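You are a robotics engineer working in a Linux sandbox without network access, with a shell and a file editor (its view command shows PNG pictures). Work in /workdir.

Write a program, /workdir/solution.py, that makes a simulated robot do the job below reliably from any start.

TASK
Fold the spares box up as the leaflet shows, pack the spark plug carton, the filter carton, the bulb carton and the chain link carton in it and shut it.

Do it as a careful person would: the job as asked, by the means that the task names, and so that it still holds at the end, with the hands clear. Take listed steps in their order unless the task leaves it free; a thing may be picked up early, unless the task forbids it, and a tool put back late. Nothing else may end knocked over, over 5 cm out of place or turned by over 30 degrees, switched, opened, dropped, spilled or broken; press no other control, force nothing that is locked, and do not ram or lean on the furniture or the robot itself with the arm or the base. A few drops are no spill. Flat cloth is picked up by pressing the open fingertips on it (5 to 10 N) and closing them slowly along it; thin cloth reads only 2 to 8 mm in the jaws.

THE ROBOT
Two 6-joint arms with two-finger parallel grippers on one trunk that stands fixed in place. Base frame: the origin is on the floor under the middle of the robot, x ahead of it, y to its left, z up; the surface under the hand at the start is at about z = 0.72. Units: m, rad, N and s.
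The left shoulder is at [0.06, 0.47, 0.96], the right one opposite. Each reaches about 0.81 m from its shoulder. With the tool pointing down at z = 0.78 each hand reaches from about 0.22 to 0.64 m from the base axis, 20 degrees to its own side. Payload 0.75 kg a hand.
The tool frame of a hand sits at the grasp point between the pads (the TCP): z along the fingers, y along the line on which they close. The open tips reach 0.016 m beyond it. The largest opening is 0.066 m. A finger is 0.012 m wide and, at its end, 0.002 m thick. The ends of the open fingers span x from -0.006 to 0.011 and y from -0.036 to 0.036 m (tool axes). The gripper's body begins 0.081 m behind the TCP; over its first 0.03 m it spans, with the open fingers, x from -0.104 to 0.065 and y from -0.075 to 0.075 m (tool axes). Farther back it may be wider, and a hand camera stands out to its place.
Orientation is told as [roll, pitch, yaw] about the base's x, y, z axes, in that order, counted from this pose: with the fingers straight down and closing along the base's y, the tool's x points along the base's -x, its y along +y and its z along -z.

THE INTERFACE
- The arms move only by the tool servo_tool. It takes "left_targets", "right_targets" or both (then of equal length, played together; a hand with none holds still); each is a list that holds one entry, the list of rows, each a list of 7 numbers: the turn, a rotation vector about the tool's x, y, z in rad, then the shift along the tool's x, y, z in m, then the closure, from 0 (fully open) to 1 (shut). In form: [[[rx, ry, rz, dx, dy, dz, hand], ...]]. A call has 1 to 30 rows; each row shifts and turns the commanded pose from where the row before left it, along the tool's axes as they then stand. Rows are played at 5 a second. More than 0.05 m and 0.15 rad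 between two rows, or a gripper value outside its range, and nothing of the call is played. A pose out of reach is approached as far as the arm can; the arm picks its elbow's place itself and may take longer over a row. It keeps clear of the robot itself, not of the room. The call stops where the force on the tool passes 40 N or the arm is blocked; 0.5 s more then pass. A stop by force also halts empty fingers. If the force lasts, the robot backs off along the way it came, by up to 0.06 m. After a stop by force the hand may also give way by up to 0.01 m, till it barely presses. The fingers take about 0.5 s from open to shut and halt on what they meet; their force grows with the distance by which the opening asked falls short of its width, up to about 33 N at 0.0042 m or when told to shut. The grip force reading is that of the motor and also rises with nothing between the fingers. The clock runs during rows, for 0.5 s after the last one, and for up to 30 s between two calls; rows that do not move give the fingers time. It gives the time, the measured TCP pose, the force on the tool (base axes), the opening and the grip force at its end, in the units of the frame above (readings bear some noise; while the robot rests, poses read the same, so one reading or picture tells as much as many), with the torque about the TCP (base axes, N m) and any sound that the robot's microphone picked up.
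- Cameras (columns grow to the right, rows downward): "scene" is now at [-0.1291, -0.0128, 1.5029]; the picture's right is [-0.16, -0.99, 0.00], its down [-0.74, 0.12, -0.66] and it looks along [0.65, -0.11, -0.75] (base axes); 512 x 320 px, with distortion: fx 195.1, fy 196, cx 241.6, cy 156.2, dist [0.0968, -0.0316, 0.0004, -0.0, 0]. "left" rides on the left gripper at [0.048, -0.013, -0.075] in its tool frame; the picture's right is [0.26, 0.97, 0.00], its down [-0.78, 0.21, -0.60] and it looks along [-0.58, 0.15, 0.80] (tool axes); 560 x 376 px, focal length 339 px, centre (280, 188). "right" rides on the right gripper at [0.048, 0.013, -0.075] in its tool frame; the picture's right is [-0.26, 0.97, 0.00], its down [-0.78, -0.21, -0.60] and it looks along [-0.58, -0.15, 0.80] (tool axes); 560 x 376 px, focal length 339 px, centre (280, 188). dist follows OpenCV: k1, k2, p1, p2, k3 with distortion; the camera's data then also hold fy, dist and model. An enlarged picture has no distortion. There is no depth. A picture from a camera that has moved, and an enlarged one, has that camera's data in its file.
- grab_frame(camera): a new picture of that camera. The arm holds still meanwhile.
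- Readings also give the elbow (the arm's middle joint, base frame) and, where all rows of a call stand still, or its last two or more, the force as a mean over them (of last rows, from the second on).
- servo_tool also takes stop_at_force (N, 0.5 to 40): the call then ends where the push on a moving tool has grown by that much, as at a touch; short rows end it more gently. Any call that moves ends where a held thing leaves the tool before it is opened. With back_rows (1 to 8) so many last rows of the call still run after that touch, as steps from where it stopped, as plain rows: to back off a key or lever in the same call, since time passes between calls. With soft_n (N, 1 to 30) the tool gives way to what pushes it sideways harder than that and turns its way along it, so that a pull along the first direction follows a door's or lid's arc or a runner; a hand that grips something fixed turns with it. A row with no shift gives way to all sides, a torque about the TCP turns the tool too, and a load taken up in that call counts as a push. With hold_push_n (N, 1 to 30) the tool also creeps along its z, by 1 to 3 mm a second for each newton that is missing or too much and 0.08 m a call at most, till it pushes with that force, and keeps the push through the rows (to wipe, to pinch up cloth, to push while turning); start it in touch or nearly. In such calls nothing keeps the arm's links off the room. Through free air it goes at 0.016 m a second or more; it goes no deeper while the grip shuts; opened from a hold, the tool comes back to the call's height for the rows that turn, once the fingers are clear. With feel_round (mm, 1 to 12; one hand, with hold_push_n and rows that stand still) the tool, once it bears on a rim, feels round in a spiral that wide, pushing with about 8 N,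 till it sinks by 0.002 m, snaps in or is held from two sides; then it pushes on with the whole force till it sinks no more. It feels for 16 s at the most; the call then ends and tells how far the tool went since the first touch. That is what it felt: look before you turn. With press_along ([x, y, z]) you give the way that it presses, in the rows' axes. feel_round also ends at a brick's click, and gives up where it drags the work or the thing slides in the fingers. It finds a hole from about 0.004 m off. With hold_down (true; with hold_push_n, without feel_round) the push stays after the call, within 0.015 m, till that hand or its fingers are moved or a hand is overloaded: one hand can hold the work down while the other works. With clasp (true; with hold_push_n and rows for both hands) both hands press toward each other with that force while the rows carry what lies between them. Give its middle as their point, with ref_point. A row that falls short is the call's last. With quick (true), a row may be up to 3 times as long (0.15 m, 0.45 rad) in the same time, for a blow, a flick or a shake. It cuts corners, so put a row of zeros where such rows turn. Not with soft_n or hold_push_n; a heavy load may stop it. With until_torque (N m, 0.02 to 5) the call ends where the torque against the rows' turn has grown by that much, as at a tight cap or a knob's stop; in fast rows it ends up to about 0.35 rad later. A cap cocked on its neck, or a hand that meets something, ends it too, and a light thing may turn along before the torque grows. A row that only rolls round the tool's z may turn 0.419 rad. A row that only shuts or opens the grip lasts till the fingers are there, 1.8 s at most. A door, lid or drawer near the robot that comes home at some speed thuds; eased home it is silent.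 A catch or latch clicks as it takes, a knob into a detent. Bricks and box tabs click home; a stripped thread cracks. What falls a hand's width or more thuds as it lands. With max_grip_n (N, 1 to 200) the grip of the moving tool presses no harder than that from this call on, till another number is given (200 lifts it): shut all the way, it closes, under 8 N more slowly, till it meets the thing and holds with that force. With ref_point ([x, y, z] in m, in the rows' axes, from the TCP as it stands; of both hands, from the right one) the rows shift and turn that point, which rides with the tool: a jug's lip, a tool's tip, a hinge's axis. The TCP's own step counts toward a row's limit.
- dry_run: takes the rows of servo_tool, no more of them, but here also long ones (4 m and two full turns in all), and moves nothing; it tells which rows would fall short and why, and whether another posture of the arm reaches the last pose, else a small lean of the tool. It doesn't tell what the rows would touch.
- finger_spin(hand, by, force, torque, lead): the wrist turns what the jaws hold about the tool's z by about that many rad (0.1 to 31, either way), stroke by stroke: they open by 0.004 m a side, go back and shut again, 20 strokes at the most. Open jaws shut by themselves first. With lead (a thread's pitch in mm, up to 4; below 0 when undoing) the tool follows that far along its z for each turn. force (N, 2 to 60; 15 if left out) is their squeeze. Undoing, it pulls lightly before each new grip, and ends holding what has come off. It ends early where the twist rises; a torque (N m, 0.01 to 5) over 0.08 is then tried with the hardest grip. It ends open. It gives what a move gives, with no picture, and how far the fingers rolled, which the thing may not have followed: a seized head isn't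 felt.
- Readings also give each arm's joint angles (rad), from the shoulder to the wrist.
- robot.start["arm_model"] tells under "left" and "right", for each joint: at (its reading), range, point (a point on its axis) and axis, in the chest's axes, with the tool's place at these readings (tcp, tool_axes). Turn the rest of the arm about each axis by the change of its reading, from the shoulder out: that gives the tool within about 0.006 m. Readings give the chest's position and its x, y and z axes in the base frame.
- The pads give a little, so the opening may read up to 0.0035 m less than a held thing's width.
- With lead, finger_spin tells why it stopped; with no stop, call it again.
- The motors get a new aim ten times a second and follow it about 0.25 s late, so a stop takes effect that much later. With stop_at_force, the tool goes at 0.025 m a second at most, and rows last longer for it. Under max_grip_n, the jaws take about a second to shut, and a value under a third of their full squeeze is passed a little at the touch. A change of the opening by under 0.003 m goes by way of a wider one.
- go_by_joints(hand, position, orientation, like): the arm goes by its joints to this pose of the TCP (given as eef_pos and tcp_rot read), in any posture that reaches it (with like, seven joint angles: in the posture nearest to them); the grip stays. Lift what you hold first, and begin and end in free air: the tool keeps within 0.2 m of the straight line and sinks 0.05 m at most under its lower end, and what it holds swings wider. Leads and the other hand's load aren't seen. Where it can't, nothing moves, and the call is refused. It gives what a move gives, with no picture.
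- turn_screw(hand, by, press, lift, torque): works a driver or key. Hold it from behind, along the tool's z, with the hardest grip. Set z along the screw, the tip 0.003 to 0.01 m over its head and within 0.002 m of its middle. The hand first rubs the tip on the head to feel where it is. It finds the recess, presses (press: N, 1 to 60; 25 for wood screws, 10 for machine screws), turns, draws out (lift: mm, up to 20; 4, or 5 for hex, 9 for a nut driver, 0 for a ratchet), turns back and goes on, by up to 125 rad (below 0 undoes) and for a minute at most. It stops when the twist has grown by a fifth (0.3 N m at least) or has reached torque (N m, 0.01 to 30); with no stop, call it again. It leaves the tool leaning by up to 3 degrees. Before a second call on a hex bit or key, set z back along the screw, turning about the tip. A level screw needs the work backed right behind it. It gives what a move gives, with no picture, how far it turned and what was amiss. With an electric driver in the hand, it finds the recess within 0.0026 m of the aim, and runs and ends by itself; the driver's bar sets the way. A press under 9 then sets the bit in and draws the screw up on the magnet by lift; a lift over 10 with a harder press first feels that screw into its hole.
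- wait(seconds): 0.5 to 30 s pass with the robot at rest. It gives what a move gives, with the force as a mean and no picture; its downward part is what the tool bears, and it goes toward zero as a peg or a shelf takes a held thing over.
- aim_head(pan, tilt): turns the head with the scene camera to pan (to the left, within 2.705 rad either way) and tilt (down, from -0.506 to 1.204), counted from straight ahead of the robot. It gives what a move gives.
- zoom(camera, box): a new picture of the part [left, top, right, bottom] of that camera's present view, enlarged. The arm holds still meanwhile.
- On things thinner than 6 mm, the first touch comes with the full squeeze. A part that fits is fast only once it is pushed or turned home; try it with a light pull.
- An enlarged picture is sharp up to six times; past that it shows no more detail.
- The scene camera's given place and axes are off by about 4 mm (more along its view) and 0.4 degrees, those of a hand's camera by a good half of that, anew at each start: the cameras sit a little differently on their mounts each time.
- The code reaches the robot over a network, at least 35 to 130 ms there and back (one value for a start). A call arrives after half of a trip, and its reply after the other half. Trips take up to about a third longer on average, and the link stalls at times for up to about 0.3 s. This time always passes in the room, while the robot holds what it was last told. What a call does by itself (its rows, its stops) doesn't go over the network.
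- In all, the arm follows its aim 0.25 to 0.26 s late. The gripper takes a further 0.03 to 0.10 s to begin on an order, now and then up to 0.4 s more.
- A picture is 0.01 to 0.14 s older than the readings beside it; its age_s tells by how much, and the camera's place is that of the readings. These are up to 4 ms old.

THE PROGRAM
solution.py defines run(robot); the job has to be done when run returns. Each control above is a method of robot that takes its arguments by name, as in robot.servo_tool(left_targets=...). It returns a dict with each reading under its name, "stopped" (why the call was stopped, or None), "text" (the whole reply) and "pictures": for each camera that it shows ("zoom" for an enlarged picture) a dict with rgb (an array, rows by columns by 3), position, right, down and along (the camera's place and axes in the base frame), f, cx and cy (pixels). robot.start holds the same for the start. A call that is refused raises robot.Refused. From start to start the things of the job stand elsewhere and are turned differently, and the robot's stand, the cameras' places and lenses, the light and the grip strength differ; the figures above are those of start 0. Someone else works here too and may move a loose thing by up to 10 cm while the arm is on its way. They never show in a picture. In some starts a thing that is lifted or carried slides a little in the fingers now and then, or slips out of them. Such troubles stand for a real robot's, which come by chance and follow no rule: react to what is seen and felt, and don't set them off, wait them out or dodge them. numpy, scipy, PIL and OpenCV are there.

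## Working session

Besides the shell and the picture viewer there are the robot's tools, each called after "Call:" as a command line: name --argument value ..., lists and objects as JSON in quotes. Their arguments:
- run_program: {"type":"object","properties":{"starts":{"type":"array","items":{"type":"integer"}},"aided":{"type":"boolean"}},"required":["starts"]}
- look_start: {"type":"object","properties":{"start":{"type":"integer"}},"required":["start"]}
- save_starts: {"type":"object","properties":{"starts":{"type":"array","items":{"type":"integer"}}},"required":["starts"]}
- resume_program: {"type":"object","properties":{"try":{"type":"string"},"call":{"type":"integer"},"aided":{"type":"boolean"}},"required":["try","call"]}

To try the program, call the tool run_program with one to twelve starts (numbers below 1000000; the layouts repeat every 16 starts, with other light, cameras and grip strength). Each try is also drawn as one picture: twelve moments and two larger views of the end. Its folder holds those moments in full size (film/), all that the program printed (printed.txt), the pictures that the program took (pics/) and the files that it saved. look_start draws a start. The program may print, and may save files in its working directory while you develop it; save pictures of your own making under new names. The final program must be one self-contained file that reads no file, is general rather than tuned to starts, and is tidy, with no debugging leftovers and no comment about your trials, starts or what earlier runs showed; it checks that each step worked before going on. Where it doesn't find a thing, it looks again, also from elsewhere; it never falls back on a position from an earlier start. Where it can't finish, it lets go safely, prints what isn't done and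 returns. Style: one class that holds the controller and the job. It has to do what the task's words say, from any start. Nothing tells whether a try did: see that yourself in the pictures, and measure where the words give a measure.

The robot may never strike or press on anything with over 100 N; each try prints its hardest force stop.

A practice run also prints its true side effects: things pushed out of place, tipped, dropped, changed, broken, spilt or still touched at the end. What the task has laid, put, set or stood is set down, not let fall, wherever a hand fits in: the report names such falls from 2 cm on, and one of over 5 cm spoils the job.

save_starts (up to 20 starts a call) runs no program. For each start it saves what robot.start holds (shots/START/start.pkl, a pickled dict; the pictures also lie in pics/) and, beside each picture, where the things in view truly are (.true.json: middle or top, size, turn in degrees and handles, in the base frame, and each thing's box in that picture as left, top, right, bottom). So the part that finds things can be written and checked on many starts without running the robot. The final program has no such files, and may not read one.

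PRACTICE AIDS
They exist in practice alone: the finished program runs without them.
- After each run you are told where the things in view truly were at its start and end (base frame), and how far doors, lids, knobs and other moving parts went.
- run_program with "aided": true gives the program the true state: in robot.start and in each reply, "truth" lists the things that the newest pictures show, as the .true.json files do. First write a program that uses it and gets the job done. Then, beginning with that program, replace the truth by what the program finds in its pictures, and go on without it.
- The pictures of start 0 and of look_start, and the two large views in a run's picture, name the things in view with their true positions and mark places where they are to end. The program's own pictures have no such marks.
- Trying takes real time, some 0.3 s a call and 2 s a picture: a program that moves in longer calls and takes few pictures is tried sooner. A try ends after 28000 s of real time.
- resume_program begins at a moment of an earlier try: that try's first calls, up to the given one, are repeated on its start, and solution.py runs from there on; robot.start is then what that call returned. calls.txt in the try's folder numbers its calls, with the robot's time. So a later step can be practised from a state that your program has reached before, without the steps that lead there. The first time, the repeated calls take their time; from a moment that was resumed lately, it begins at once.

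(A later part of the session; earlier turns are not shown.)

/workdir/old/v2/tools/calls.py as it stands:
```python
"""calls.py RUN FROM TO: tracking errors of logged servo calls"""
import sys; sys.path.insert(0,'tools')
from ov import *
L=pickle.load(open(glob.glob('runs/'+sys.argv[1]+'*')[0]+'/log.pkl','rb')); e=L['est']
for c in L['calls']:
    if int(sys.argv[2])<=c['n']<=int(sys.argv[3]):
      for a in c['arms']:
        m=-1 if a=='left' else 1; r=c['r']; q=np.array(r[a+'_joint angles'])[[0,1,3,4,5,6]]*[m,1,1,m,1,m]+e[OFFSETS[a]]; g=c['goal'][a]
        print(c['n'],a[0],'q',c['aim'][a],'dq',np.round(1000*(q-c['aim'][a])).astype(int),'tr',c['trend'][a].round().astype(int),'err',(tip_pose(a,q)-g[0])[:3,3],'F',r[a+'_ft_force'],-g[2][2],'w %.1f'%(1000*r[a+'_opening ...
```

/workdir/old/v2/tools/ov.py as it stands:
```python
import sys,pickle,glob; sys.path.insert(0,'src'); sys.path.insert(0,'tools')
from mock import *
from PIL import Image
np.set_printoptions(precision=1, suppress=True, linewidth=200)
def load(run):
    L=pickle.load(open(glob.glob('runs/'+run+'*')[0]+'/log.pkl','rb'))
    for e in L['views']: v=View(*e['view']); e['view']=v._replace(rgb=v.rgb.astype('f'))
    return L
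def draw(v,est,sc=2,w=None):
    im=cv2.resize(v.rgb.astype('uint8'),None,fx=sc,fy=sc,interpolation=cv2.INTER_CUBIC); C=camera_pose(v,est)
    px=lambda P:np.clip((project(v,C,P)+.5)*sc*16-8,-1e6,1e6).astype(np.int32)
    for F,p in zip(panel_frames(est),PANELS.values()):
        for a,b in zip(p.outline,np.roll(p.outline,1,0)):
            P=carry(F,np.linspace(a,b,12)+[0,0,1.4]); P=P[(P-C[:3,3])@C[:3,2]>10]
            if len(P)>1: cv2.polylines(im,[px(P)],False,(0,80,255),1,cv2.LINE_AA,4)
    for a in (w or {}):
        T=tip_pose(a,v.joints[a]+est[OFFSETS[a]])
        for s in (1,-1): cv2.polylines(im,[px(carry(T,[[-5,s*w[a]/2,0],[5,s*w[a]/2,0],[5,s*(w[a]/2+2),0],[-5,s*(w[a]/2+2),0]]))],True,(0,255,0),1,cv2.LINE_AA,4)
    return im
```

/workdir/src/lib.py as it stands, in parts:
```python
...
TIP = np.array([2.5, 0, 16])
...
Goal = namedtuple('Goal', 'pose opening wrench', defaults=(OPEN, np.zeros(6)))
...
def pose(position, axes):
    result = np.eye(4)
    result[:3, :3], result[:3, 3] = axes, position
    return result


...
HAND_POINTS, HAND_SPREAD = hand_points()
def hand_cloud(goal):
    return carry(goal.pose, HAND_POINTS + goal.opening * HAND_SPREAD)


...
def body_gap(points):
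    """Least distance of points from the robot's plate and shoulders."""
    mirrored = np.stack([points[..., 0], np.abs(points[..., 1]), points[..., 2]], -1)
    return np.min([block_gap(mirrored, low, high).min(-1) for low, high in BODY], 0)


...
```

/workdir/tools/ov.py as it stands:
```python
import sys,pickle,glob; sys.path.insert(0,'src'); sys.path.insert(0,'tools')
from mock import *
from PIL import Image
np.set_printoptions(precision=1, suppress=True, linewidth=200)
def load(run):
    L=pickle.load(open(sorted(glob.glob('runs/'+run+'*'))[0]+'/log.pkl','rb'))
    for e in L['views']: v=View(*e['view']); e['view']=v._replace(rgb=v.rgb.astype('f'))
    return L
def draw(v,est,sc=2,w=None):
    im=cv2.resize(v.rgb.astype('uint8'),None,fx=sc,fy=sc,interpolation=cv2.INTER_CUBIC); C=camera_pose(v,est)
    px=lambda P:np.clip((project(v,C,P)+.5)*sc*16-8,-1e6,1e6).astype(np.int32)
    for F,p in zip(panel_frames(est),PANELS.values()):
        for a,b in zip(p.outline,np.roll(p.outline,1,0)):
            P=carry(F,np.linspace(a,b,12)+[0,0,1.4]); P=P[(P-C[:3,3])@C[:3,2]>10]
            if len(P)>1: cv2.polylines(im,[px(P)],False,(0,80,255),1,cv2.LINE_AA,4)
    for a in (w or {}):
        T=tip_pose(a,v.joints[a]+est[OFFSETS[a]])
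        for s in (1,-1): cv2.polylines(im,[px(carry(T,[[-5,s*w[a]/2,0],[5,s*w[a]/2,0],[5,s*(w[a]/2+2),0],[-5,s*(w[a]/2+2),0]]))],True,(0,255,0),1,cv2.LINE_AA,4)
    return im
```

```bash
cd /workdir && cat src/c_vision.py
```

```text
    # ---- Seeing ----

    def view(self, camera, picture):
        axes = np.stack([picture['right'], picture['down'], picture['along']], 1)
        place = pose(1000 * np.array(picture['position']), Rotation.from_matrix(axes).as_matrix())
        if camera != 'scene':
            place = np.linalg.inv(self.read_tcp(camera)) @ place
        return View(camera, np.asarray(picture['rgb'], np.float32), picture['f'],
                    np.array([picture['cx'], picture['cy']]) - 0.5,
                    {arm: self.read_joints(arm) for arm in ARMS}, place)

    def hand_view(self, arm):
        return self.view(arm, self.robot.grab_frame(camera=arm)['pictures'][arm])

    def scene_view(self, point, width):
        """An enlarged scene picture round a point, about `width` mm across."""
        scene, size = self.scene, np.array(self.scene['rgb'].shape[1::-1])
        ray = np.asarray(point) / 1000 - scene['position']
        flat = np.array([ray @ scene['right'], ray @ scene['down']]) / (ray @ scene['along'])
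        flat *= 1 + scene['dist'][0] * (flat @ flat) + scene['dist'][1] * (flat @ flat) ** 2
        half = size / 2 * min(1.0, width * scene['f'] / (1000 * (ray @ scene['along']) * size[0]))
        middle = np.clip(flat * [scene['f'], scene['fy']] + [scene['cx'], scene['cy']], half, size - half)
        box = np.r_[middle - half, middle + half].tolist()
        return self.view('scene', self.robot.zoom(camera='scene', box=box)['pictures']['zoom'])

    def top_view(self, view, low, high, height, cell):
        """The picture laid on a level plane; rows run along x and columns along y."""
        x, y = np.meshgrid(np.arange(low[0], high[0], cell), np.arange(low[1], high[1], cell), indexing='ij')
        points = np.stack([x, y, np.full_like(x, BENCH_Z + height)], -1)
        return sample(view.rgb, project(view, camera_pose(view, self.estimate), points))

    def match_blank(self, view, middle, reach, yaws):
        """Best match of the flat blank's outline near a place: its score and x, y, yaw."""
        cell, radius = 3.0, 104
        low = np.asarray(middle) - reach - radius * cell
        top = cv2.GaussianBlur(self.top_view(view, low, 2 * np.asarray(middle) - low, CARD, cell), (3, 3), 0.7)
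        gx, gy = (np.nan_to_num(np.gradient(np.log(top + 20), axis=k)) for k in (0, 1))
        energy = (gx * gx + gy * gy).sum(2) + 0.01
        field = np.dstack([(gx * gx - gy * gy).sum(2) / energy, (2 * gx * gy).sum(2) / energy])
        field = cv2.GaussianBlur(field.astype(np.float32), (0, 0), 0.8)
        cut = MARK_BEYOND < 0
        best = (-1.0, None)
        for yaw in yaws:
            cells = np.round(MARK_POINT[cut] @ about([0, 0, 1], yaw).T / cell).astype(int) + radius
            twice = 2 * (bearing(MARK_NORMAL[cut].T) + yaw)
            template = np.zeros((2 * radius + 1, 2 * radius + 1, 2), np.float32)
            template[cells[:, 0], cells[:, 1]] = np.stack([cos(twice), sin(twice)], 1)
            scores = cv2.matchTemplate(field, template, cv2.TM_CCORR) / cut.sum()
            if scores.max() > best[0]:
                best = scores.max(), np.r_[low + cell * (np.array(np.unravel_index(scores.argmax(), scores.shape))
                                                         + radius), yaw]
        return best

    def seen_marks(self, view, estimate):
        """The edge marks that a view should show: their numbers, blank places, pixels and pixel normals."""
        frames, camera = panel_frames(estimate), camera_pose(view, estimate)
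        eyes = np.einsum('nji,nj->ni', frames[:, :3, :3], camera[:3, 3] - frames[:, :3, 3])
        facing = np.sign(eyes[:, 2] - CARD / 2)
        bent = np.einsum('ni,ni->n', frames[MARK_OWNER, :3, 2], frames[MARK_BEYOND, :3, 2]) < 0.8
        numbers = np.flatnonzero((MARK_BEYOND < 0) | bent)
        owners = MARK_OWNER[numbers]
        local = MARK_POINT[numbers] + np.outer(facing[owners], [0, 0, CARD / 2])
        points = on_panels(frames, owners, local)
        rays = unit(eyes[owners] - local)
        seen = (np.abs(rays[:, 2]) > 0.1) | ((rays * MARK_NORMAL[numbers]).sum(1) > 0)
        for k, panel in enumerate(PANELS.values()):
            there = (points - frames[k, :3, 3]) @ frames[k, :3, :3]
            behind = np.flatnonzero(seen & (facing[k] * (there[:, 2] - CARD / 2) < 0) & (MARK_BEYOND[numbers] != k))
            ray = eyes[k] - there[behind]
            seen[behind] = ~within(panel.outline, there[behind] + ray * (CARD / 2 - there[behind, 2:]) / ray[:, 2:])
        pixels = project(view, camera, points)
        seen &= ((pixels > 4) & (pixels < np.array(view.rgb.shape[1::-1]) - 5)).all(1)
        numbers, owners, local, pixels = numbers[seen], owners[seen], local[seen], pixels[seen]
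        along, out = (project(view, camera, on_panels(frames, owners, local + way)) - pixels
                      for way in (np.cross(MARK_NORMAL[numbers], [0, 0, 1]), MARK_NORMAL[numbers]))
        normals = unit(along[:, ::-1] * [1, -1] + 1e-9)
        return numbers, local, pixels, normals * np.sign((normals * out).sum(1))[:, None]

    def find_edges(self, view, estimate, reach):
        """Look for an edge up to `reach` pixels either side of each mark."""
        numbers, local, pixels, normals = self.seen_marks(view, estimate)
        if not len(numbers):
            return numbers, local, pixels, normals
        offsets = np.arange(-reach - 1.5, reach + 1.6, 0.5)
        profile = np.log(sample(view.rgb, pixels[:, None] + offsets[:, None] * normals[:, None]) + 60)
        change = profile[:, 2:] - profile[:, :-2]
        inside = np.isfinite(change).all((1, 2))
        change = np.nan_to_num(change)
        away = (change[..., 0] < 0) | (change[..., 2] > 2 * change[..., 0])
        strength = np.linalg.norm(change, axis=2) * away
        rows, peak = np.arange(len(numbers)), 1 + strength[:, 1:-1].argmax(1)
        before, top, after = (strength[rows, peak + k] for k in (-1, 0, 1))
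        shift = offsets[peak + 1] + np.clip((before - after) / np.minimum(4 * (before - 2 * top + after), -1e-6), -0.5, 0.5)
        good = inside & (top > 0.06)
        return numbers[good], local[good], (pixels + shift[:, None] * normals)[good], normals[good]

    @staticmethod
    def misfit(views, edges, estimate):
        frames = panel_frames(estimate)
        return np.concatenate([
            ((project(view, camera_pose(view, estimate), on_panels(frames, MARK_OWNER[numbers], local)) - pixels)
             * normals).sum(1) for view, (numbers, local, pixels, normals) in zip(views, edges)])

    def adjust(self, views, edges, estimate, prior, spread, scale):
        """Robust least squares on the entries of the estimate that have a spread."""
        free = np.flatnonzero(spread)
        estimate = estimate.copy()
        for _ in range(2):
            misfit = self.misfit(views, edges, estimate)
            slopes = np.stack([(self.misfit(views, edges, estimate + np.eye(ESTIMATE_SIZE)[k] * spread[k] * 1e-3)
                                - misfit) / 1e-3 for k in free], 1)
            off, step = (estimate - prior)[free] / spread[free], np.zeros(len(free))
            for _ in range(6):
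                weighted = slopes.T * (0.4 / max(scale, 1) ** 2 / (1 + ((misfit + slopes @ step) / scale) ** 2))
                step = -np.linalg.solve(weighted @ slopes + np.eye(len(free)), weighted @ misfit + off)
            estimate[free] += step * spread[free]
        return estimate

    def fit(self, views, prior, spread, reaches=(8, 5, 3, 2)):
        estimate = prior
        for reach in reaches:
            edges = [self.find_edges(view, estimate, reach) for view in views]
            estimate = self.adjust(views, edges, estimate, prior, spread, reach / 4)
        return estimate, edges

    def blank_edges(self, view):
        """The flat blank's edges in a view whose camera may be far from where it is thought to be."""
        guess, spread = self.estimate.copy(), np.zeros(ESTIMATE_SIZE)
        guess[PLACE] = self.match_blank(view, guess[:2], 36, guess[2] + np.arange(-8, 8.1, 1))[1]
        spread[MOUNT[view.camera]] = [0.05] * 3 + [10] * 3
        return self.fit([view], guess, spread, (12, 8, 5, 3, 2))[1][0]

    def find_blank(self):
        """Find the flat blank with the scene camera, which turns to look round if need be."""
        for pan in (-0.12, -0.45, 0.2):
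            self.reply = self.robot.aim_head(pan=pan, tilt=0.82)
            self.scene = self.robot.grab_frame(camera='scene')['pictures']['scene']
            middle = turn_z(pan) @ [410, -130, BENCH_Z]
            score, place = self.match_blank(self.scene_view(middle, 900), middle[:2], 230, np.arange(0, 360, 2.0))
            if score > 0.2:
                self.estimate = np.r_[place, self.estimate[3:]]
                return
        raise Trouble('the flat box is not to be seen')

    def calibrate(self, views):
        """Work out joint offsets, camera mounts and colour casts from views of the flat blank; False if they disagree."""
        prior, spread = np.zeros(ESTIMATE_SIZE), np.zeros(ESTIMATE_SIZE)
        prior[PLACE], spread[PLACE] = self.estimate[PLACE], [30, 30, 5]
        spread[MOUNT['scene']] = [0.007] * 3 + [4, 4, 8]
        for arm in ARMS:
            spread[OFFSETS[arm]] = [0.005, 0.005, 0.007, 0.03, 0.03, 0.04]
            spread[MOUNT[arm]] = [0.004] * 3 + [2.2] * 3
        estimate, edges = prior, [self.blank_edges(view) for view in views]
        for scale in (20, 4, 1, 0.5):
            estimate = self.adjust(views, edges, estimate, prior, spread, scale)
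        for reach in (5, 3):
            edges = [self.find_edges(view, estimate, reach) for view in views]
            estimate = self.adjust(views, edges, estimate, prior, spread, reach / 5)
        self.misfits = [np.median(np.abs(np.r_[self.misfit([view], [found], estimate), 9])) for view, found in zip(views, edges)]
        if np.percentile(self.misfits, 75) > 1.2:
            return False
        self.estimate = estimate
        for camera in MOUNT:
            card = np.vstack([view.rgb[self.silhouette(view, estimate) > 0] for view in views if view.camera == camera])
            card = card[card[:, 0] > np.maximum(1.15 * card[:, 2], 0.6 * card[:, 0].max())]
            card = card[card[:, 0] <= max(250, np.percentile(card[:, 0], 5))]
            self.balance[camera] = CARD_COLOUR / np.median(card / card[:, :1], 0)
        return True

    @staticmethod
    def edge_fields(view):
        """For each pixel, finely and coarsely: cos and sin of twice its edge's angle, and its contrast; zero on the robot."""
        rgb = cv2.GaussianBlur(view.rgb, (0, 0), P['pre'])
        gy, gx = np.gradient(np.log(rgb + 30), axis=(0, 1))
        energy = (gx * gx + gy * gy).sum(2)
        total = energy + max(P['floor'] ** 2, P['noise'] * np.median(energy))
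        robot = (rgb[..., 0] < 0.42 * np.percentile(rgb[..., 0], 90)) & (rgb[..., 0] < 1.25 * rgb[..., 2] + 4)
        clear = 1 - cv2.dilate(cv2.erode(robot.astype(np.float32), np.ones((4, 4))), np.ones((10, 10)))
        field = np.dstack([(gx * gx - gy * gy).sum(2), (2 * gx * gy).sum(2), P['iso'] * energy - P['base'] * total])
        return [cv2.GaussianBlur((field * (clear / total)[..., None]).astype(np.float32), (0, 0), blur) for blur in (P['fine'], P['coarse'])]

    def agreement(self, view, field, estimate, step=1):
        """A function that tells how well the box, folded as estimated, fits a view at each of some places."""
        numbers = self.seen_marks(view, estimate)[0][::step]
        frame, camera = box_frame(estimate), camera_pose(view, estimate)
        points, ends = (on_panels(panel_frames(estimate), MARK_OWNER[numbers],
                                  MARK_POINT[numbers] + np.cross(MARK_NORMAL[numbers], [0, 0, k])) for k in (0, 1))
        x, y = (project(view, camera, ends) - project(view, camera, points)).T * seen_from(camera, points)[:, 2] / view.f
        length = np.hypot(x, y) + 1e-6
        weights = np.stack([y * y - x * x, -2 * x * y, length ** 2], 1) / (length * (1 + (MARK_BEYOND[numbers] >= 0)))[:, None]

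        def at(places):
            if not len(points):
                return np.zeros(len(places))
            pixels = project(view, camera, carry(standing(places), seen_from(frame, points)))
            return step * (np.nan_to_num(sample(field, pixels)) * weights).sum((1, 2))

        return at

    def scorer(self, sights, estimate, coarse=False):
        """A function that tells how well the box fits some views, each with its edge fields, at each of some places."""
        fits = [self.agreement(view, fields[coarse], estimate, 4 if coarse else 1) for view, fields in sights]
        return lambda places: sum(fit(places) for fit in fits)

    def located(self, sights, estimate, far=False):
        """The estimate with the box at the place that fits best."""
        if far:
            place, _ = search(self.scorer(sights, estimate, True), estimate[PLACE], [110, 110, 27], [22, 22, 9], 1)
            estimate = np.r_[place, estimate[3:]]
        return np.r_[search(self.scorer(sights, estimate), estimate[PLACE], [5, 5, 3], 4, 2)[0], estimate[3:]]

    @staticmethod
    def silhouette(view, estimate):
        mask, camera = np.zeros(view.rgb.shape[:2], np.uint8), camera_pose(view, estimate)
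        for frame, panel in zip(panel_frames(estimate), PANELS.values()):
            cv2.fillPoly(mask, [np.int32(8 * project(view, camera, carry(frame, panel.outline)))], 1, shift=3)
        return mask

    def card_likeness(self, view, estimate):
        """For each pixel, from -1 to 1, how much more common its colour is on the box than round it."""
        red, green, blue = np.moveaxis(np.log(cv2.GaussianBlur(view.rgb, (0, 0), 1.5) + 4), 2, 0)
        bins = np.ravel_multi_index(np.int32([(red - 2.5) * 7, (red - green) * 40, (green - blue) * 25]), (24, 24, 24), 'clip')
        on_box = self.silhouette(view, estimate) > 0
        on, off = (gaussian_filter(np.bincount(bins[part], minlength=24 ** 3).reshape(24, 24, 24) / (part.sum() + 1), 0.6).ravel()
                   for part in (on_box, ~on_box))
        return np.float32((on - off) / (on + off + 1e-4))[bins]

    def measure(self, views, other, doubtful):
        """Find the box's place and folds, starting from the estimate or another. Doubtful folds may have any angle."""
        sights, guesses = [(view, self.edge_fields(view)) for view in views], np.unique([self.estimate, other], axis=0)
        fixed = SHUT_FRONT if self.front_is_shut() and 'front' not in doubtful else {}
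        groups = [group for group in FOLD_GROUPS if group[0] not in fixed
                  and (group[0] in doubtful or guesses[:, HINGE[group[0]]].any())]

        def fit(estimate, coarse=False):
            return self.scorer(sights, estimate, coarse)(estimate[None, PLACE])[0]

        def score(estimate, coarse=False):
            covered = sum(card.ravel() @ self.silhouette(view, estimate).ravel() for view, card in zip(views, cards))
            return fit(estimate, coarse) + P['area'] * covered - P['pull'] * np.minimum(np.abs(estimate - guesses).min(0), 30)[3:].sum()

        def refolded(estimate, group, steps, coarse=False):
            ways = np.array([FOLDS[name] for name in group])
            trials = estimate + grid(*[steps] * len(group)) @ ways
            angles = trials[:, ways.any(0)]
            return sorted([estimate, *trials[((angles > -3) & (angles < 115)).all(1)]], key=lambda trial: -score(trial, coarse))

        best = max((self.located(sights, guess, True) for guess in guesses), key=fit)
        cards = [self.card_likeness(view, best) for view in views]
        for group in groups:
            if group[0] in doubtful:
                starts = [best] + refolded(best, group, np.arange(-240, 240, 4 * len(group)), True)[:5]
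                best = self.located(sights, max((refolded(start, group, np.arange(-4, 5, 2))[0] for start in starts), key=score))
        for steps in (np.arange(-12, 13, 3), np.arange(-2, 3)):
            for group in groups:
                best = refolded(best, group, steps)[0]
            best = self.located(sights, best)
        self.estimate = best
        if self.front_is_shut():
            self.estimate = folded(best, SHUT_FRONT)
        return fit(best)

    def box_view(self, focus=None):
        """A scene picture of the box, shifted toward a point in its frame."""
        points = self.box_points()
        middle = (points.min(0) + points.max(0)) / 2
        return self.scene_view(carry(box_frame(self.estimate), middle if focus is None else (middle + focus) / 2), 520)

    def box_stays(self):
        """Whether the scene camera still shows the box where it was."""
        view = self.box_view()
        sights = [(view, self.edge_fields(view))]
        places = np.array([self.estimate[PLACE], self.located(sights, self.estimate, True)[PLACE]])
        here, there = self.scorer(sights, self.estimate)(places)
        return np.linalg.norm(places[1] - places[0]) < 6 or there < max(1.5 * here, 100)

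    def find_rectangle(self, view, image, frame, size, guess, spans):
        """Where a rectangle that stands in `frame` on the bench is brightest against its surroundings."""
        rings = np.array([[*(np.array(size) / 2 + out) * side, 0] for out in (-24, -12, -3, 3, 12, 24)
                          for t in np.linspace(-1, 1, 15) for side in ((t, 1), (t, -1), (1, t), (-1, t))])
        weights, camera = np.repeat([2.0, -2], len(rings) // 2) / len(rings), camera_pose(view, self.estimate)

        def contrast(places):
            return np.nan_to_num(sample(image, project(view, camera, carry(standing(places) @ frame, rings)))) @ weights

        return search(contrast, np.array(guess), spans, 11)

    def find_room(self):
        """Find the bench, the leaflet on it, and where the pale table that is level with it begins."""
        view = self.scene_view([520, -30, BENCH_Z + 40], 1500)
        rgb = cv2.GaussianBlur(view.rgb, (0, 0), 0.8) + 8
        warmth = np.clip(np.log(rgb[..., 0] / rgb[..., 2]), 0.1, 0.5)
        light = rgb[..., 2] / np.percentile(rgb[..., 2], 97)
        place, _ = self.find_rectangle(view, warmth, np.eye(4), BENCH, [460, -80, 45], [200, 200, 25])
        self.bench = standing(place)
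        length, depth, height = LEAFLET
        face = pose([0, depth / 4, height / 2], about([1, 0, 0], bearing([-depth / 2, height])))
        place, contrast = self.find_rectangle(view, np.clip(light, 0.4, 0.85) - warmth, face, (length, np.hypot(depth / 2, height)),
                                              [*carry(self.bench, [280, -90, 0])[:2], place[2]], [140, 140, 20])
        self.leaflet = standing(place)
        along = np.arange(-60, -BENCH[0] / 2, -5)
        strip = carry(self.bench, grid(along, np.arange(-330, -229, 20), [0])).reshape(len(along), -1, 3)
        red = np.nan_to_num(np.median(sample(rgb[..., 0], project(view, camera_pose(view, self.estimate), strip)), 1))
        self.table_from = along[np.argmax(red < 0.75 * np.median(red[:20]))] + 10
        return contrast

    def carton_outline(self, view, name, area, size):
        """Pixels on the hull of a carton's colour within an area; None if there is too little of it."""
        rgb = np.float32(cv2.GaussianBlur(view.rgb, (0, 0), 0.7) * self.balance[view.camera] / 255)
        hue, saturation, value = cv2.split(cv2.cvtColor(rgb, cv2.COLOR_RGB2HSV))
        camera, (low, high) = camera_pose(view, self.estimate), CARTONS[name][1]
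        palest = np.full(hue.shape, 0.2)
        if low < 60 < high:  # yellow must be told from the card, which is paler or browner
            box = project(view, camera, carry(box_frame(self.estimate), 1.1 * self.box_points()))
            cv2.fillConvexPoly(palest, cv2.convexHull(box.astype(np.int32)), 0.42)
            palest = np.maximum(palest, (64 - hue) / 40)
        rays = np.dstack([(np.dstack(np.indices(hue.shape)[::-1]) - view.centre) / view.f, np.ones_like(hue)])
        depth = (BENCH_Z + 22 - camera[2, 3]) / np.minimum(rays @ camera[2, :3], -0.05)
        there = (np.abs(seen_from(area, carry(camera, depth[..., None] * rays))[..., :2]) < np.array(size) / 2).all(2)
        mask = ((hue - low) % 360 < high - low) & (saturation > palest) & (saturation * value > 0.15) & there
        patch = largest_patch(cv2.morphologyEx(mask.astype(np.uint8), cv2.MORPH_CLOSE, np.ones((9, 9))))
        if ((depth[patch] / view.f) ** 2).sum() > 200:
            return cv2.convexHull(np.argwhere(patch)[:, ::-1].copy())[:, 0]

    def fit_carton(self, name, views, area, size, bases=(0,)):
        """The carton, on one of its sides and at one of some heights, that best explains its outlines in views."""
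        ways = np.stack([cos(np.arange(0, 360, 10)), sin(np.arange(0, 360, 10))])
        seen = [(view, camera_pose(view, self.estimate), outline) for view in views
                for outline in [self.carton_outline(view, name, area, size)] if outline is not None]
        if not seen:
            return None

        def match(stance, base, places):
            points, total = carry(standing(places), corners(stance) + [0, 0, base]), 0
            for view, camera, outline in seen:
                over = (outline @ ways).max(0) + 0.3 - (project(view, camera, points) @ ways).max(1)
                over *= seen_from(camera, points[0, 0])[2] / view.f
                total -= np.where(over > 0, over, np.log1p(np.abs(over))).mean(1) / len(seen)
            return total

        view, camera, outline = seen[0]
        ray = camera[:3, :3] @ [*((outline.min(0) + outline.max(0)) / 2 - view.centre) / view.f, 1]
        fits = []
        for order, doubt in (((0, 1, 2), 0), ((0, 2, 1), 0.35), ((1, 2, 0), 0.5)):
            for base in bases:
                stance = np.array(CARTONS[name][0], float)[list(order)]
                guess = np.r_[(camera[:3, 3] + ray * (BENCH_Z + base + stance[2] / 2 - camera[2, 3]) / ray[2])[:2], 0]
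                place, score = search(partial(match, stance, base), guess, [18, 18, 90], 6, 4)
                fits.append((score - doubt - base / 20, Carton(standing(place) @ shifted(0, 0, base), stance)))
        return max(fits, key=lambda fit: fit[0])[1]
```

```bash
cd /workdir && cat tools/calls.py; cat tools/show.py; python3 tools/calls.py 061_start35 352 378; ls runs/061_start35*/ ; ls runs/061_start35*/pics | awk -F_ '$1>=350 && $1<=385' | head -30
```

```text
"""calls.py RUN FROM TO"""
import sys; sys.path.insert(0,'tools')
from ov import *
L=pickle.load(open(sorted(glob.glob('runs/'+sys.argv[1]+'*'))[0]+'/log.pkl','rb'))
for c in L['calls']:
    if int(sys.argv[2])<=c['n']<=int(sys.argv[3]):
        ks=[k for k in L['marks'] if k<c['n']]; est=pickle.loads(L['marks'][max(ks)])[0]['estimate'] if ks else L['views'][0]['est']
        class R: start=c['r']
        b=BoxPacker(R); b.estimate=est; B=box_frame(est)
        for a in c['arms']:
            T=b.tip(a); g=Goal(*c['goal'][a]); print(c['n'],'t%.1f'%c['r']['t'],a[0],'tip',seen_from(B,T[:3,3]),'err',B[:3,:3].T@(T-g.pose)[:3,3],'F',B[:3,:3].T@c['r'][a+'_ft_force'],'M',np.round(B[:3,:3].T@c['r'][a+'_moment']*10,1),'w %.1f/%.0f g %.0f'%(b.opening(a),g.opening,c['r'][a+'_gripper_force']),(c['r']['stopped'] or '')[:60])
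"""show.py FROM TO [cols] [scale] [run] : montage of logged views with call numbers FROM..TO (or a comma list as FROM, TO=0)"""
import sys,pickle,glob; sys.path.insert(0,'src')
from lib import *
from PIL import Image
a=sys.argv[1:]+[None]*3; R=sorted(glob.glob('runs/'+a[4]+'*'))[0] if a[4] else sorted(glob.glob('runs/*'))[-1]; cols=int(a[2] or 3); sc=float(a[3] or .8)
L=pickle.load(open(R+'/log.pkl','rb'))['views']
pick=[int(k) for k in a[0].split(',')] if a[1]=='0' else range(int(a[0]),int(a[1])+1)
W,H=int(512*sc),int(320*sc); out=[]
for e in L:
    if e['n'] in pick:
        im=cv2.resize(e['view'][1],(W,H),interpolation=cv2.INTER_AREA if sc<1 else cv2.INTER_CUBIC); t='%d %s'%(e['n'],e['tag'])
        cv2.putText(im,t,(3,14),0,.5,(0,0,0),3); cv2.putText(im,t,(3,14),0,.5,(255,255,0),1); out.append(im)
out+=[0*out[0]]*(-len(out)%cols)
Image.fromarray(np.vstack([np.hstack(out[i:i+cols]) for i in range(0,len(out),cols)])).save('tmp/m.png'); print(R)
352 t1055.9 l tip [-204.7 -328.   195.6] err [ 1.2 -4.2 17. ] F [ 6.5 -5.7 -1.4] M [0.5 0.  0.7] w 65.9/66 g 0 
353 t1057.8 l tip [-213.  -282.   153.5] err [ 1.4 -3.4 16.9] F [ 4.1 -4.8  1. ] M [-0.7 -0.6  1. ] w 65.9/66 g 0 
355 t1060.3 l tip [-199.  -256.3   97.8] err [ 0.6 -3.  16.8] F [-0.4  2.7  0.3] M [-0.1 -0.4  1.3] w 48.1/48 g 0 
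356 t1061.9 l tip [-198.9 -257.1   24.8] err [ 0.6 -3.9 15.8] F [ 3.4 -6.4  2.3] M [-1.1  0.1  0.4] w 48.1/48 g 0 
357 t1064.0 l tip [-198.7 -255.8   23.9] err [ 0.8 -2.5 14.9] F [ 2.7 -5.   3.6] M [ 1.1 -0.   0.3] w 0.0/0 g 16 
358 t1065.4 l tip [-198.3 -257.8   24.9] err [ 1.2 -4.5 13.9] F [-1.   0.3 -4.2] M [-0.4  0.4  0.7] w 35.9/36 g 0 
359 t1067.2 l tip [-190.1 -255.5  132.2] err [ 1.4 -4.8 15.1] F [-0.5 -1.5 -3.7] M [0.9 0.4 0. ] w 35.9/36 g 0 
360 t1073.3 l tip [-137.4 -442.9  274. ] err [-0.3 -2.3 19.1] F [-3.9  4.   0.9] M [ 0.5  1.  -1.2] w 65.9/66 g 0 
361 t1075.3 l tip [-103.1 -472.6  299.8] err [-1.5 -2.7 19.8] F [-4.8  2.6  2. ] M [-0.   0.9 -0.6] w 65.9/66 g 0 
362 t1081.5 r tip [-44.9 183.5 266.7] err [-0.6 -1.4  0.6] F [ 8.   2.1 -2.4] M [ 0.4  0.7 -0.8] w 65.9/66 g 0 
363 t1082.6 r tip [-35.5 141.6 260.9] err [ 0.3 -0.7  2. ] F [ 7.1  2.7 -2.3] M [ 1.   0.2 -0.4] w 65.9/66 g 0 
366 t1092.0 r tip [ 47.  471.4 301. ] err [-1.8 -0.   2.1] F [-5.6  2.2  2.4] M [ 0.3 -0.6  0.7] w 65.9/66 g 0 
367 t1093.2 r tip [ 73.5 493.3 301.1] err [-1.4 -0.6  1.1] F [-5.2  3.3  1.4] M [-0.9 -0.2  0.6] w 65.9/66 g 0 
369 t1098.7 l tip [-214.2 -181.4  126.8] err [ 2.4 -4.7 16.3] F [ 5.  -7.6  1.1] M [-0.8 -0.7 -0.1] w 65.9/66 g 0 
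371 t1100.3 l tip [-291.4 -215.4   99.2] err [ 0.1 -6.6 16.2] F [ 7.7 -8.9  1.6] M [0.5 0.1 0.7] w 52.1/52 g 0 
372 t1101.7 l tip [-292.9 -215.8   28.6] err [-1.4 -7.1 17.6] F [ 4.8 -5.   2.6] M [-1.  -0.3 -0.3] w 52.1/52 g 0 
373 t1103.9 l tip [-293.2 -215.2   27.6] err [-1.8 -6.5 16.6] F [ 5.5 -5.6  1.2] M [ 0.3  0.5 -0.7] w 0.0/0 g 16 
374 t1105.2 l tip [-291.7 -215.6   28. ] err [-0.2 -6.8 15. ] F [ 0.3 -0.2 -1.8] M [ 0.8  0.5 -0.2] w 39.9/40 g 0 
375 t1107.0 l tip [-286.7 -212.4  134.2] err [-0.3 -4.9 13.9] F [ 1.5 -0.7 -3. ] M [0.7 0.8 0.2] w 39.9/40 g 0 
376 t1111.0 l tip [-103.1 -471.6  301.9] err [-1.5 -1.6 21.9] F [-5.   3.9  2.3] M [0.2 0.9 0.8] w 65.9/66 g 0 
377 t1117.2 r tip [-45.  183.8 266.9] err [-0.7 -1.1  0.9] F [ 6.9  2.3 -2.1] M [ 0.6  0.4 -0.7] w 65.9/66 g 0 
378 t1118.4 r tip [-36.3 142.6 260.7] err [-0.5  0.3  1.7] F [ 6.7  3.1 -2.2] M [ 0.4  0.9 -0.9] w 65.9/66 g 0 
calls.txt
film
film.png
log.pkl
log.txt
pics
printed.txt
solution.py
356_zoom.json
356_zoom.png
357_right.json
357_right.png
360_zoom.json
360_zoom.png
361_right.json
361_right.png
363_zoom.json
363_zoom.png
365_left.json
365_left.png
372_zoom.json
372_zoom.png
379_zoom.json
379_zoom.png
380_right.json
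380_right.png
383_zoom.json
383_zoom.png
385_left.json
385_left.png
```

```bash
cd /workdir && python3 tools/calls.py 061_start35 305 352 | grep ' l tip' | cut -c1-170; python3 - <<'E'
import pickle,glob
L=pickle.load(open(glob.glob('runs/061_start35*')[0]+'/log.pkl','rb'))
for c in L['calls']:
    if 334<=c['n']<=344: print(c['n'],c['r']['text'].split('\n')[0][:300], '|', [l for l in c['r']['text'].split('\n')[1:] if ':' not in l[:22]])
E
```

```text
308 t944.8 l tip [-100.1 -473.   284.7] err [-0.6 -3.   4.7] F [-2.   0.8  1.9] M [ 0.4 -0.8  0.8] w 65.9/66 g 0 
314 t964.8 l tip [ -28.8 -176.6  124.3] err [ 2.7 -3.3 -0.7] F [ 3.2 -7.1  0.3] M [-1.  -0.4  0.9] w 65.9/66 g 0 
316 t967.1 l tip [ -50.3 -116.7   80.5] err [ 2.  -1.2  0.5] F [-0.5  0.2  1.6] M [-0.6  0.   0.3] w 50.0/50 g 0 
317 t968.5 l tip [ -51.5 -117.8    9.9] err [ 0.8 -2.3  1.9] F [ 1.1 -2.9  3.1] M [-0.9 -0.5  0.7] w 50.0/50 g 0 
318 t970.4 l tip [ -52.1 -116.4    9.5] err [ 0.2 -0.9  1.5] F [ 0.2 -1.4  3.2] M [-0.8 -0.   0.7] w 29.0/0 g 21 
319 t971.8 l tip [ -52.  -117.7   78.9] err [ 0.3 -2.2 -1.1] F [-0.3 -1.5 -3. ] M [ 1.3  0.3 -0.4] w 29.0/0 g 21 
320 t974.0 l tip [  3.5 -23.1  83.6] err [ 0.5 -6.1  0.3] F [  1.9 -10.5   0.5] M [0.5 0.6 0.1] w 29.0/0 g 21 
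322 t977.1 l tip [  3.7 -22.2  11.6] err [ 0.7 -5.2  0.3] F [ 2.  -8.9  2. ] M [-0.6 -0.2  0.2] w 29.0/0 g 21 
323 t978.7 l tip [  4.2 -20.5  12. ] err [ 1.2 -3.5  0.7] F [ 1.3 -8.4  1.9] M [0.6 0.6 0.1] w 35.9/36 g 0 
324 t980.0 l tip [  4.6 -20.4  80.8] err [ 1.6 -3.4 -2.5] F [-0.6 -0.9 -4.4] M [ 0.9 -0.2 -0.4] w 35.9/36 g 0 
325 t984.1 l tip [-105.3 -472.   282.4] err [-1.3 -2.6  2.4] F [-5.9  2.3  1.6] M [ 0.2  1.  -0.7] w 65.9/66 g 0 
333 t1009.9 l tip [-137.5 -166.4  112.5] err [ 0.1 -2.8  2.1] F [ 5.6 -6.9  1.2] M [-0.3  0.7  0.8] w 65.9/66 g 0 
335 t1011.7 l tip [-124.7  -83.4   85. ] err [ 1.9 -1.1  2. ] F [  6.  -10.3   1.2] M [ 0.3 -0.4  0.7] w 44.1/44 g 0 
336 t1013.3 l tip [-126.1  -83.2   14.1] err [ 0.4 -0.9  3.1] F [ 0.4 -2.8  1.6] M [-1.1 -0.7  0.4] w 44.1/44 g 0 
337 t1015.3 l tip [-125.5  -82.7   13.2] err [ 1.  -0.4  2.2] F [0.2 0.1 4.1] M [-2.5 -0.3 -0.8] w 23.1/0 g 20 
338 t1016.6 l tip [-123.3  -85.2   79.7] err [ 3.2 -2.8 -3.3] F [ 0.4 -1.  -3. ] M [ 0.6 -0.  -0.4] w 23.1/0 g 21 
339 t1019.5 l tip [49.9  7.8 91.1] err [ 0.9 -0.2  4.8] F [-0.4 -0.9  3.2] M [-1.  -0.3 -0.6] w 23.1/0 g 20 
341 t1022.3 l tip [49.3  5.5 33.3] err [ 0.3 -2.5 19. ] F [-0.4  2.4  0.7] M [-0.9  0.3 -0.1] w 23.1/0 g 20 
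342 t1023.9 l tip [48.9  5.5 32.4] err [-0.1 -2.5 18.1] F [-0.6  2.9  1. ] M [-1.1 -0.2  0.2] w 30.0/30 g 0 
343 t1025.2 l tip [51.2  2.5 98.5] err [ 2.2 -5.5 12.2] F [-1.3 -0.6 -3.1] M [ 0.8  0.1 -0.5] w 30.0/30 g 0 
344 t1029.3 l tip [-100.7 -472.6  301. ] err [-1.5 -2.5 21. ] F [-4.   3.   1.4] M [ 0.7  1.  -0.2] w 65.9/66 g 0 
352 t1055.9 l tip [-204.7 -328.   195.6] err [ 1.2 -4.2 17. ] F [ 6.5 -5.7 -1.4] M [0.5 0.  0.7] w 65.9/66 g 0 
335 t: 1011.7 | ["left joints allow a turn about the tool's z of: [1.92, -4.189]"]
336 t: 1013.3 | ["left joints allow a turn about the tool's z of: [1.92, -4.189]"]
337 t: 1015.3 | ["left joints allow a turn about the tool's z of: [1.92, -4.189]"]
338 t: 1016.6 | ["left joints allow a turn about the tool's z of: [1.92, -4.014]"]
339 t: 1019.5 | ["left joints allow a turn about the tool's z of: [2.793, -3.316]"]
341 t: 1022.3 | ["left hand out of reach, approached as far as the arm can: row 5 (row 5: the arm would meet the robot's body; short by 0.005 m and 0.0 rad)", "left joints allow a turn about the tool's z of: [0.175, -2.443]"]
342 t: 1023.9 | ["left joints allow a turn about the tool's z of: [0.175, -2.443]"]
343 t: 1025.2 | ["left joints allow a turn about the tool's z of: [2.793, -3.316]"]
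344 t: 1029.3 | ["left joints allow a turn about the tool's z of: [3.142, -2.793]"]
```

```bash
cd /workdir && cat tools/ov.py | head -20; cat > tools/oor.py <<'E'
import sys; sys.path.insert(0,'tools')
from ov import *
for R in sorted(glob.glob('runs/*')):
    if not any(R[5:].startswith(a) for a in sys.argv[1:]): continue
    try: L=pickle.load(open(R+'/log.pkl','rb'))
    except Exception: continue
    low=[]
    for c in L['calls']:
        a=c['arms'][0]; g=Goal(*c['goal'][a]); s=Goal(c['sent'][a]@pose(TIP,np.eye(3)),g.opening)
        bg=body_gap(hand_cloud(g)); bs=body_gap(hand_cloud(s))
        l=[l for l in c['r']['text'].split('\n') if 'out of reach' in l]
        if l:
            P_=hand_cloud(s); k=np.argmin([body_gap(p[None]) for p in P_])
            print(R[5:16],c['n'],c['tag'],a,'gap %.0f sent %.0f'%(bg,bs),g.pose[:3,3],'z',np.round(g.pose[:3,2],2),'x',np.round(g.pose[:3,0],2),'pt',HAND_POINTS[k],P_[k],l[0][55:170])
        elif bs<32: low.append((c['n'],a[0],round(bg),round(bs)))
    print(R[5:16],'fine',low[:12])
E
python3 tools/oor.py 055 056 057 058 059 060 061
```

```text
import sys,pickle,glob; sys.path.insert(0,'src'); sys.path.insert(0,'tools')
from mock import *
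from PIL import Image
np.set_printoptions(precision=1, suppress=True, linewidth=200)
def load(run):
    L=pickle.load(open(sorted(glob.glob('runs/'+run+'*'))[0]+'/log.pkl','rb'))
    for e in L['views']: v=View(*e['view']); e['view']=v._replace(rgb=v.rgb.astype('f'))
    return L
def draw(v,est,sc=2,w=None):
    im=cv2.resize(v.rgb.astype('uint8'),None,fx=sc,fy=sc,interpolation=cv2.INTER_CUBIC); C=camera_pose(v,est)
    px=lambda P:np.clip((project(v,C,P)+.5)*sc*16-8,-1e6,1e6).astype(np.int32)
    for F,p in zip(panel_frames(est),PANELS.values()):
        for a,b in zip(p.outline,np.roll(p.outline,1,0)):
            P=carry(F,np.linspace(a,b,12)+[0,0,1.4]); P=P[(P-C[:3,3])@C[:3,2]>10]
            if len(P)>1: cv2.polylines(im,[px(P)],False,(0,80,255),1,cv2.LINE_AA,4)
    for a in (w or {}):
        T=tip_pose(a,v.joints[a]+est[OFFSETS[a]])
        for s in (1,-1): cv2.polylines(im,[px(carry(T,[[-5,s*w[a]/2,0],[5,s*w[a]/2,0],[5,s*(w[a]/2+2),0],[-5,s*(w[a]/2+2),0]]))],True,(0,255,0),1,cv2.LINE_AA,4)
    return im
055_start4 fine []
056_start4 fine []
057_start4 fine []
058_start4 fine []
059_start16 fine [(194, 'r', 26, 23), (195, 'r', 26, 25)]
059_start19 fine [(202, 'r', 24, 27), (242, 'r', 22, 25), (272, 'r', 22, 25), (312, 'r', 27, 30), (322, 'r', 22, 25), (362, 'r', 25, 28), (412, 'r', 25, 28), (452, 'r', 28, 31)]
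059_start22 fine []
059_start25 fine [(56, 'r', 23, 23), (58, 'r', 32, 31), (66, 'r', 27, 26), (75, 'r', 32, 32), (325, 'l', 40, 32)]
059_start28 fine []
059_start29 fine []
060_start33 fine [(44, 'r', 22, 24), (407, 'l', 21, 14), (408, 'l', 21, 14)]
060_start35 fine [(311, 'l', 22, 10), (312, 'l', 22, 10)]
060_start37 fine []
060_start38 fine [(389, 'r', 30, 29), (390, 'r', 28, 27)]
060_start39 fine []
060_start42 fine []
060_start44 fine [(398, 'r', 30, 31)]
060_start46 fine []
061_start35 341 spark plug left gap 22 sent 11 [268.3 -96.7 734.3] z [ 0.1 -0.2 -1. ] x [-0.2  0.9 -0.3] pt [  18.  -75. -104.] [175.7 -73.8 833.1] n: row 5 (row 5: the arm would meet the robot's body; short by 0.005 m and 0.0 rad)
061_start35 fine [(99, 'r', 23, 25), (342, 'l', 22, 11)]
061_start37 fine []
061_start39 fine []
061_start40 fine [(26, 'r', 22, 22), (123, 'r', 28, 26)]
061_start41 fine [(199, 'r', 29, 30), (200, 'r', 29, 30), (382, 'l', 39, 32), (383, 'l', 39, 32)]
061_start42 fine [(107, 'r', 23, 27)]
061_start44 fine []
061_start46 fine [(100, 'r', 24, 22)]
```

```bash
cd /workdir && python3 tools/show.py 400,421,431 0 3 1 061_start46; cat tools/cv.py | head -30; cat tools/mock.py
```

```text
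runs/061_start46
"""cv.py NAME RUN:N,N[:b] ... carton outlines in logged views (b: box area)"""
import sys; sys.path.insert(0,'tools')
from looks import *
name=[n for n in CARTONS if n.startswith(sys.argv[1])][0]; ims=[]
for a in sys.argv[2:]:
    r,ns,*b=a.split(':'); L=load(r); x=BoxPacker.__new__(BoxPacker); x.bench=pickle.loads(L['marks'][min(L['marks'])])[0]['bench']
    for e in L['views']:
        if str(e['n']) in ns.split(','):
            x.estimate=e['est']; v=e['view']; o=x.carton_outline(v,name,*((box_frame(x.estimate),(170,135)) if b else (x.bench,BENCH+60))); im=v.rgb.astype('uint8')
            if o is not None: cv2.polylines(im,[np.int32(o)],True,(255,0,255),1)
            ims.append(im)
sheet(ims,4,448,294)
"""Kinematic stand-in for the robot: checks reach and row sizes of solution.py offline."""
import sys,runpy,json,glob,pickle,io,contextlib,os; sys.path.insert(0,'src')
from lib import *
class Mock:
    class Refused(Exception): pass
    def __init__(s,n):
        s.start=pickle.load(open(f'shots/{n}/start.pkl','rb')); b=BoxPacker(s); s.T={a:b.read_tcp(a) for a in ARMS}; s.g={a:0 for a in ARMS}
        tr={}
        for f in glob.glob(f'shots/{n}/pics/*.true.json'):
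            for t in json.load(open(f))['things']: tr[t['name']]=t
        s.tr=tr; s.truth=list(tr.values()); s.start['truth']=s.truth; s.t=0; s.qs={a:[b.read_joints(a)] for a in ARMS}
    def rep(s):
        r=dict(s.start,text='',pictures={},t=s.t)
        for a in ARMS:
            q=s.qs[a][-1]; q=q+sag(a,q+sag(a,q)); T=tcp_pose(a,q); q=q*([-1,1,1,-1,1,-1] if a=='left' else 1)
            r[a+'_eef_pos']=T[:3,3]/1000; r[a+'_tcp_rot']=Rotation.from_matrix(T[:3,:3]@hand_axes(90)).as_euler('xyz'); r[a+'_opening']=max(.002,(1-s.g[a])*.066); r[a+'_mean force']=r[a+'_ft_force']=[0,0,0]
            r[a+'_joint angles']=np.insert(q,2,0)
        return r
    def add(s,a):
        q=solve_arm(a,s.T[a]@pose(TIP,np.eye(3)))
        s.qs[a].append(q)
    def go_by_joints(s,hand,position,orientation):
        s.T[hand]=pose(1000*np.array(position),Rotation.from_euler('xyz',orientation).as_matrix()@hand_axes(90)); s.add(hand); return s.rep()
    def servo_tool(s,**k):
        for a in ARMS:
            R=k.get(a+'_targets',[[]])[0]; assert len(R)<=30
            for r in R:
                assert np.linalg.norm(r[:3])<=.15 and np.linalg.norm(r[3:6])<=.05 and 0<=r[6]<=1,r
                s.T[a]=s.T[a]@pose(1000*np.array(r[3:6]),turn(r[:3])); s.g[a]=r[6]; s.add(a)
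        s.t+=.5+.2*max(len(k.get(a+'_targets',[[]])[0]) for a in ARMS)
        return s.rep()
    def wait(s,**k): return s.rep()
    dry_run=aim_head=wait
    def grab_frame(s,camera,**k): return dict(pictures={camera:s.start['pictures'][camera],'zoom':s.start['pictures'][camera]},truth=s.truth)
    zoom=grab_frame
if __name__=='__main__':
    sys.path.insert(0,'tools'); from rooms import furnish
    g=runpy.run_path('solution.py'); D=g['Dev']; time.sleep=lambda t:setattr(m,'t',m.t+t)
    class W(float): __lt__=__gt__=lambda s,o:True; __sub__=lambda s,o:0
    def fb(s): s.scene=m.start['pictures']['scene']; furnish(s,m,N); return 1
    def fetch(s,arm,name,f=D.fetch):
        _,take,put,w=s.carrying(name,[arm]); c=s.cartons[name]; f(s,arm,name); s.say('  ',arm,name,'w',w,'lean',np.degrees(np.arcsin(-put[1].pose[:3,2]@box_frame(s.estimate)[:3,1])).round(),'roll',np.degrees(np.arcsin(take[1].pose[2,1])).round(),s.finger_room(arm,name,take)[0].round(),s.finger_room(arm,name,put)[0].round())
        F=put[1].pose@np.linalg.inv(take[1].pose)@c.frame; s.cartons[name]=c._replace(frame=standing([*carry(F,[0,0,10])[:2],bearing(F[:,0])]))
    D.find_blank=D.find_room=fb; D.find_cartons=D.save=lambda *a:0; D.opening=lambda s,a:W(5); D.fit_carton=lambda s,name,*a:s.cartons[name]; D.fetch=fetch; D.is_shut=lambda s:s.angle('lid')>80; D.box_stays=lambda *a:True
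    for N in map(int,sys.argv[1].split(',')):
        m=Mock(N); o=io.StringIO(); t0=time.time()
        if g['STATE']:
            d=pickle.loads(__import__('base64').b64decode(g['STATE'])); m.T=dict(d[0]['sent']); m.qs={a:[d[0]['aim'][a]] for a in ARMS}; m.truth=list(d[1].values())
        with contextlib.redirect_stdout(o): g['run'](m)
        o=o.getvalue()
        print(o if len(sys.argv)>2 else ' '.join(dict.fromkeys(re.sub(r'\.\d? *',' ',l[l.index('['):]) for l in o.split('\n') if ' move [' in l))+('\n'+o[-250:] if 'Error' in o or 'Trouble' in o or 'Not done' in o else ''))
        print('layout',N,'t %.0f cpu %.0f'%(m.t,time.time()-t0))
```

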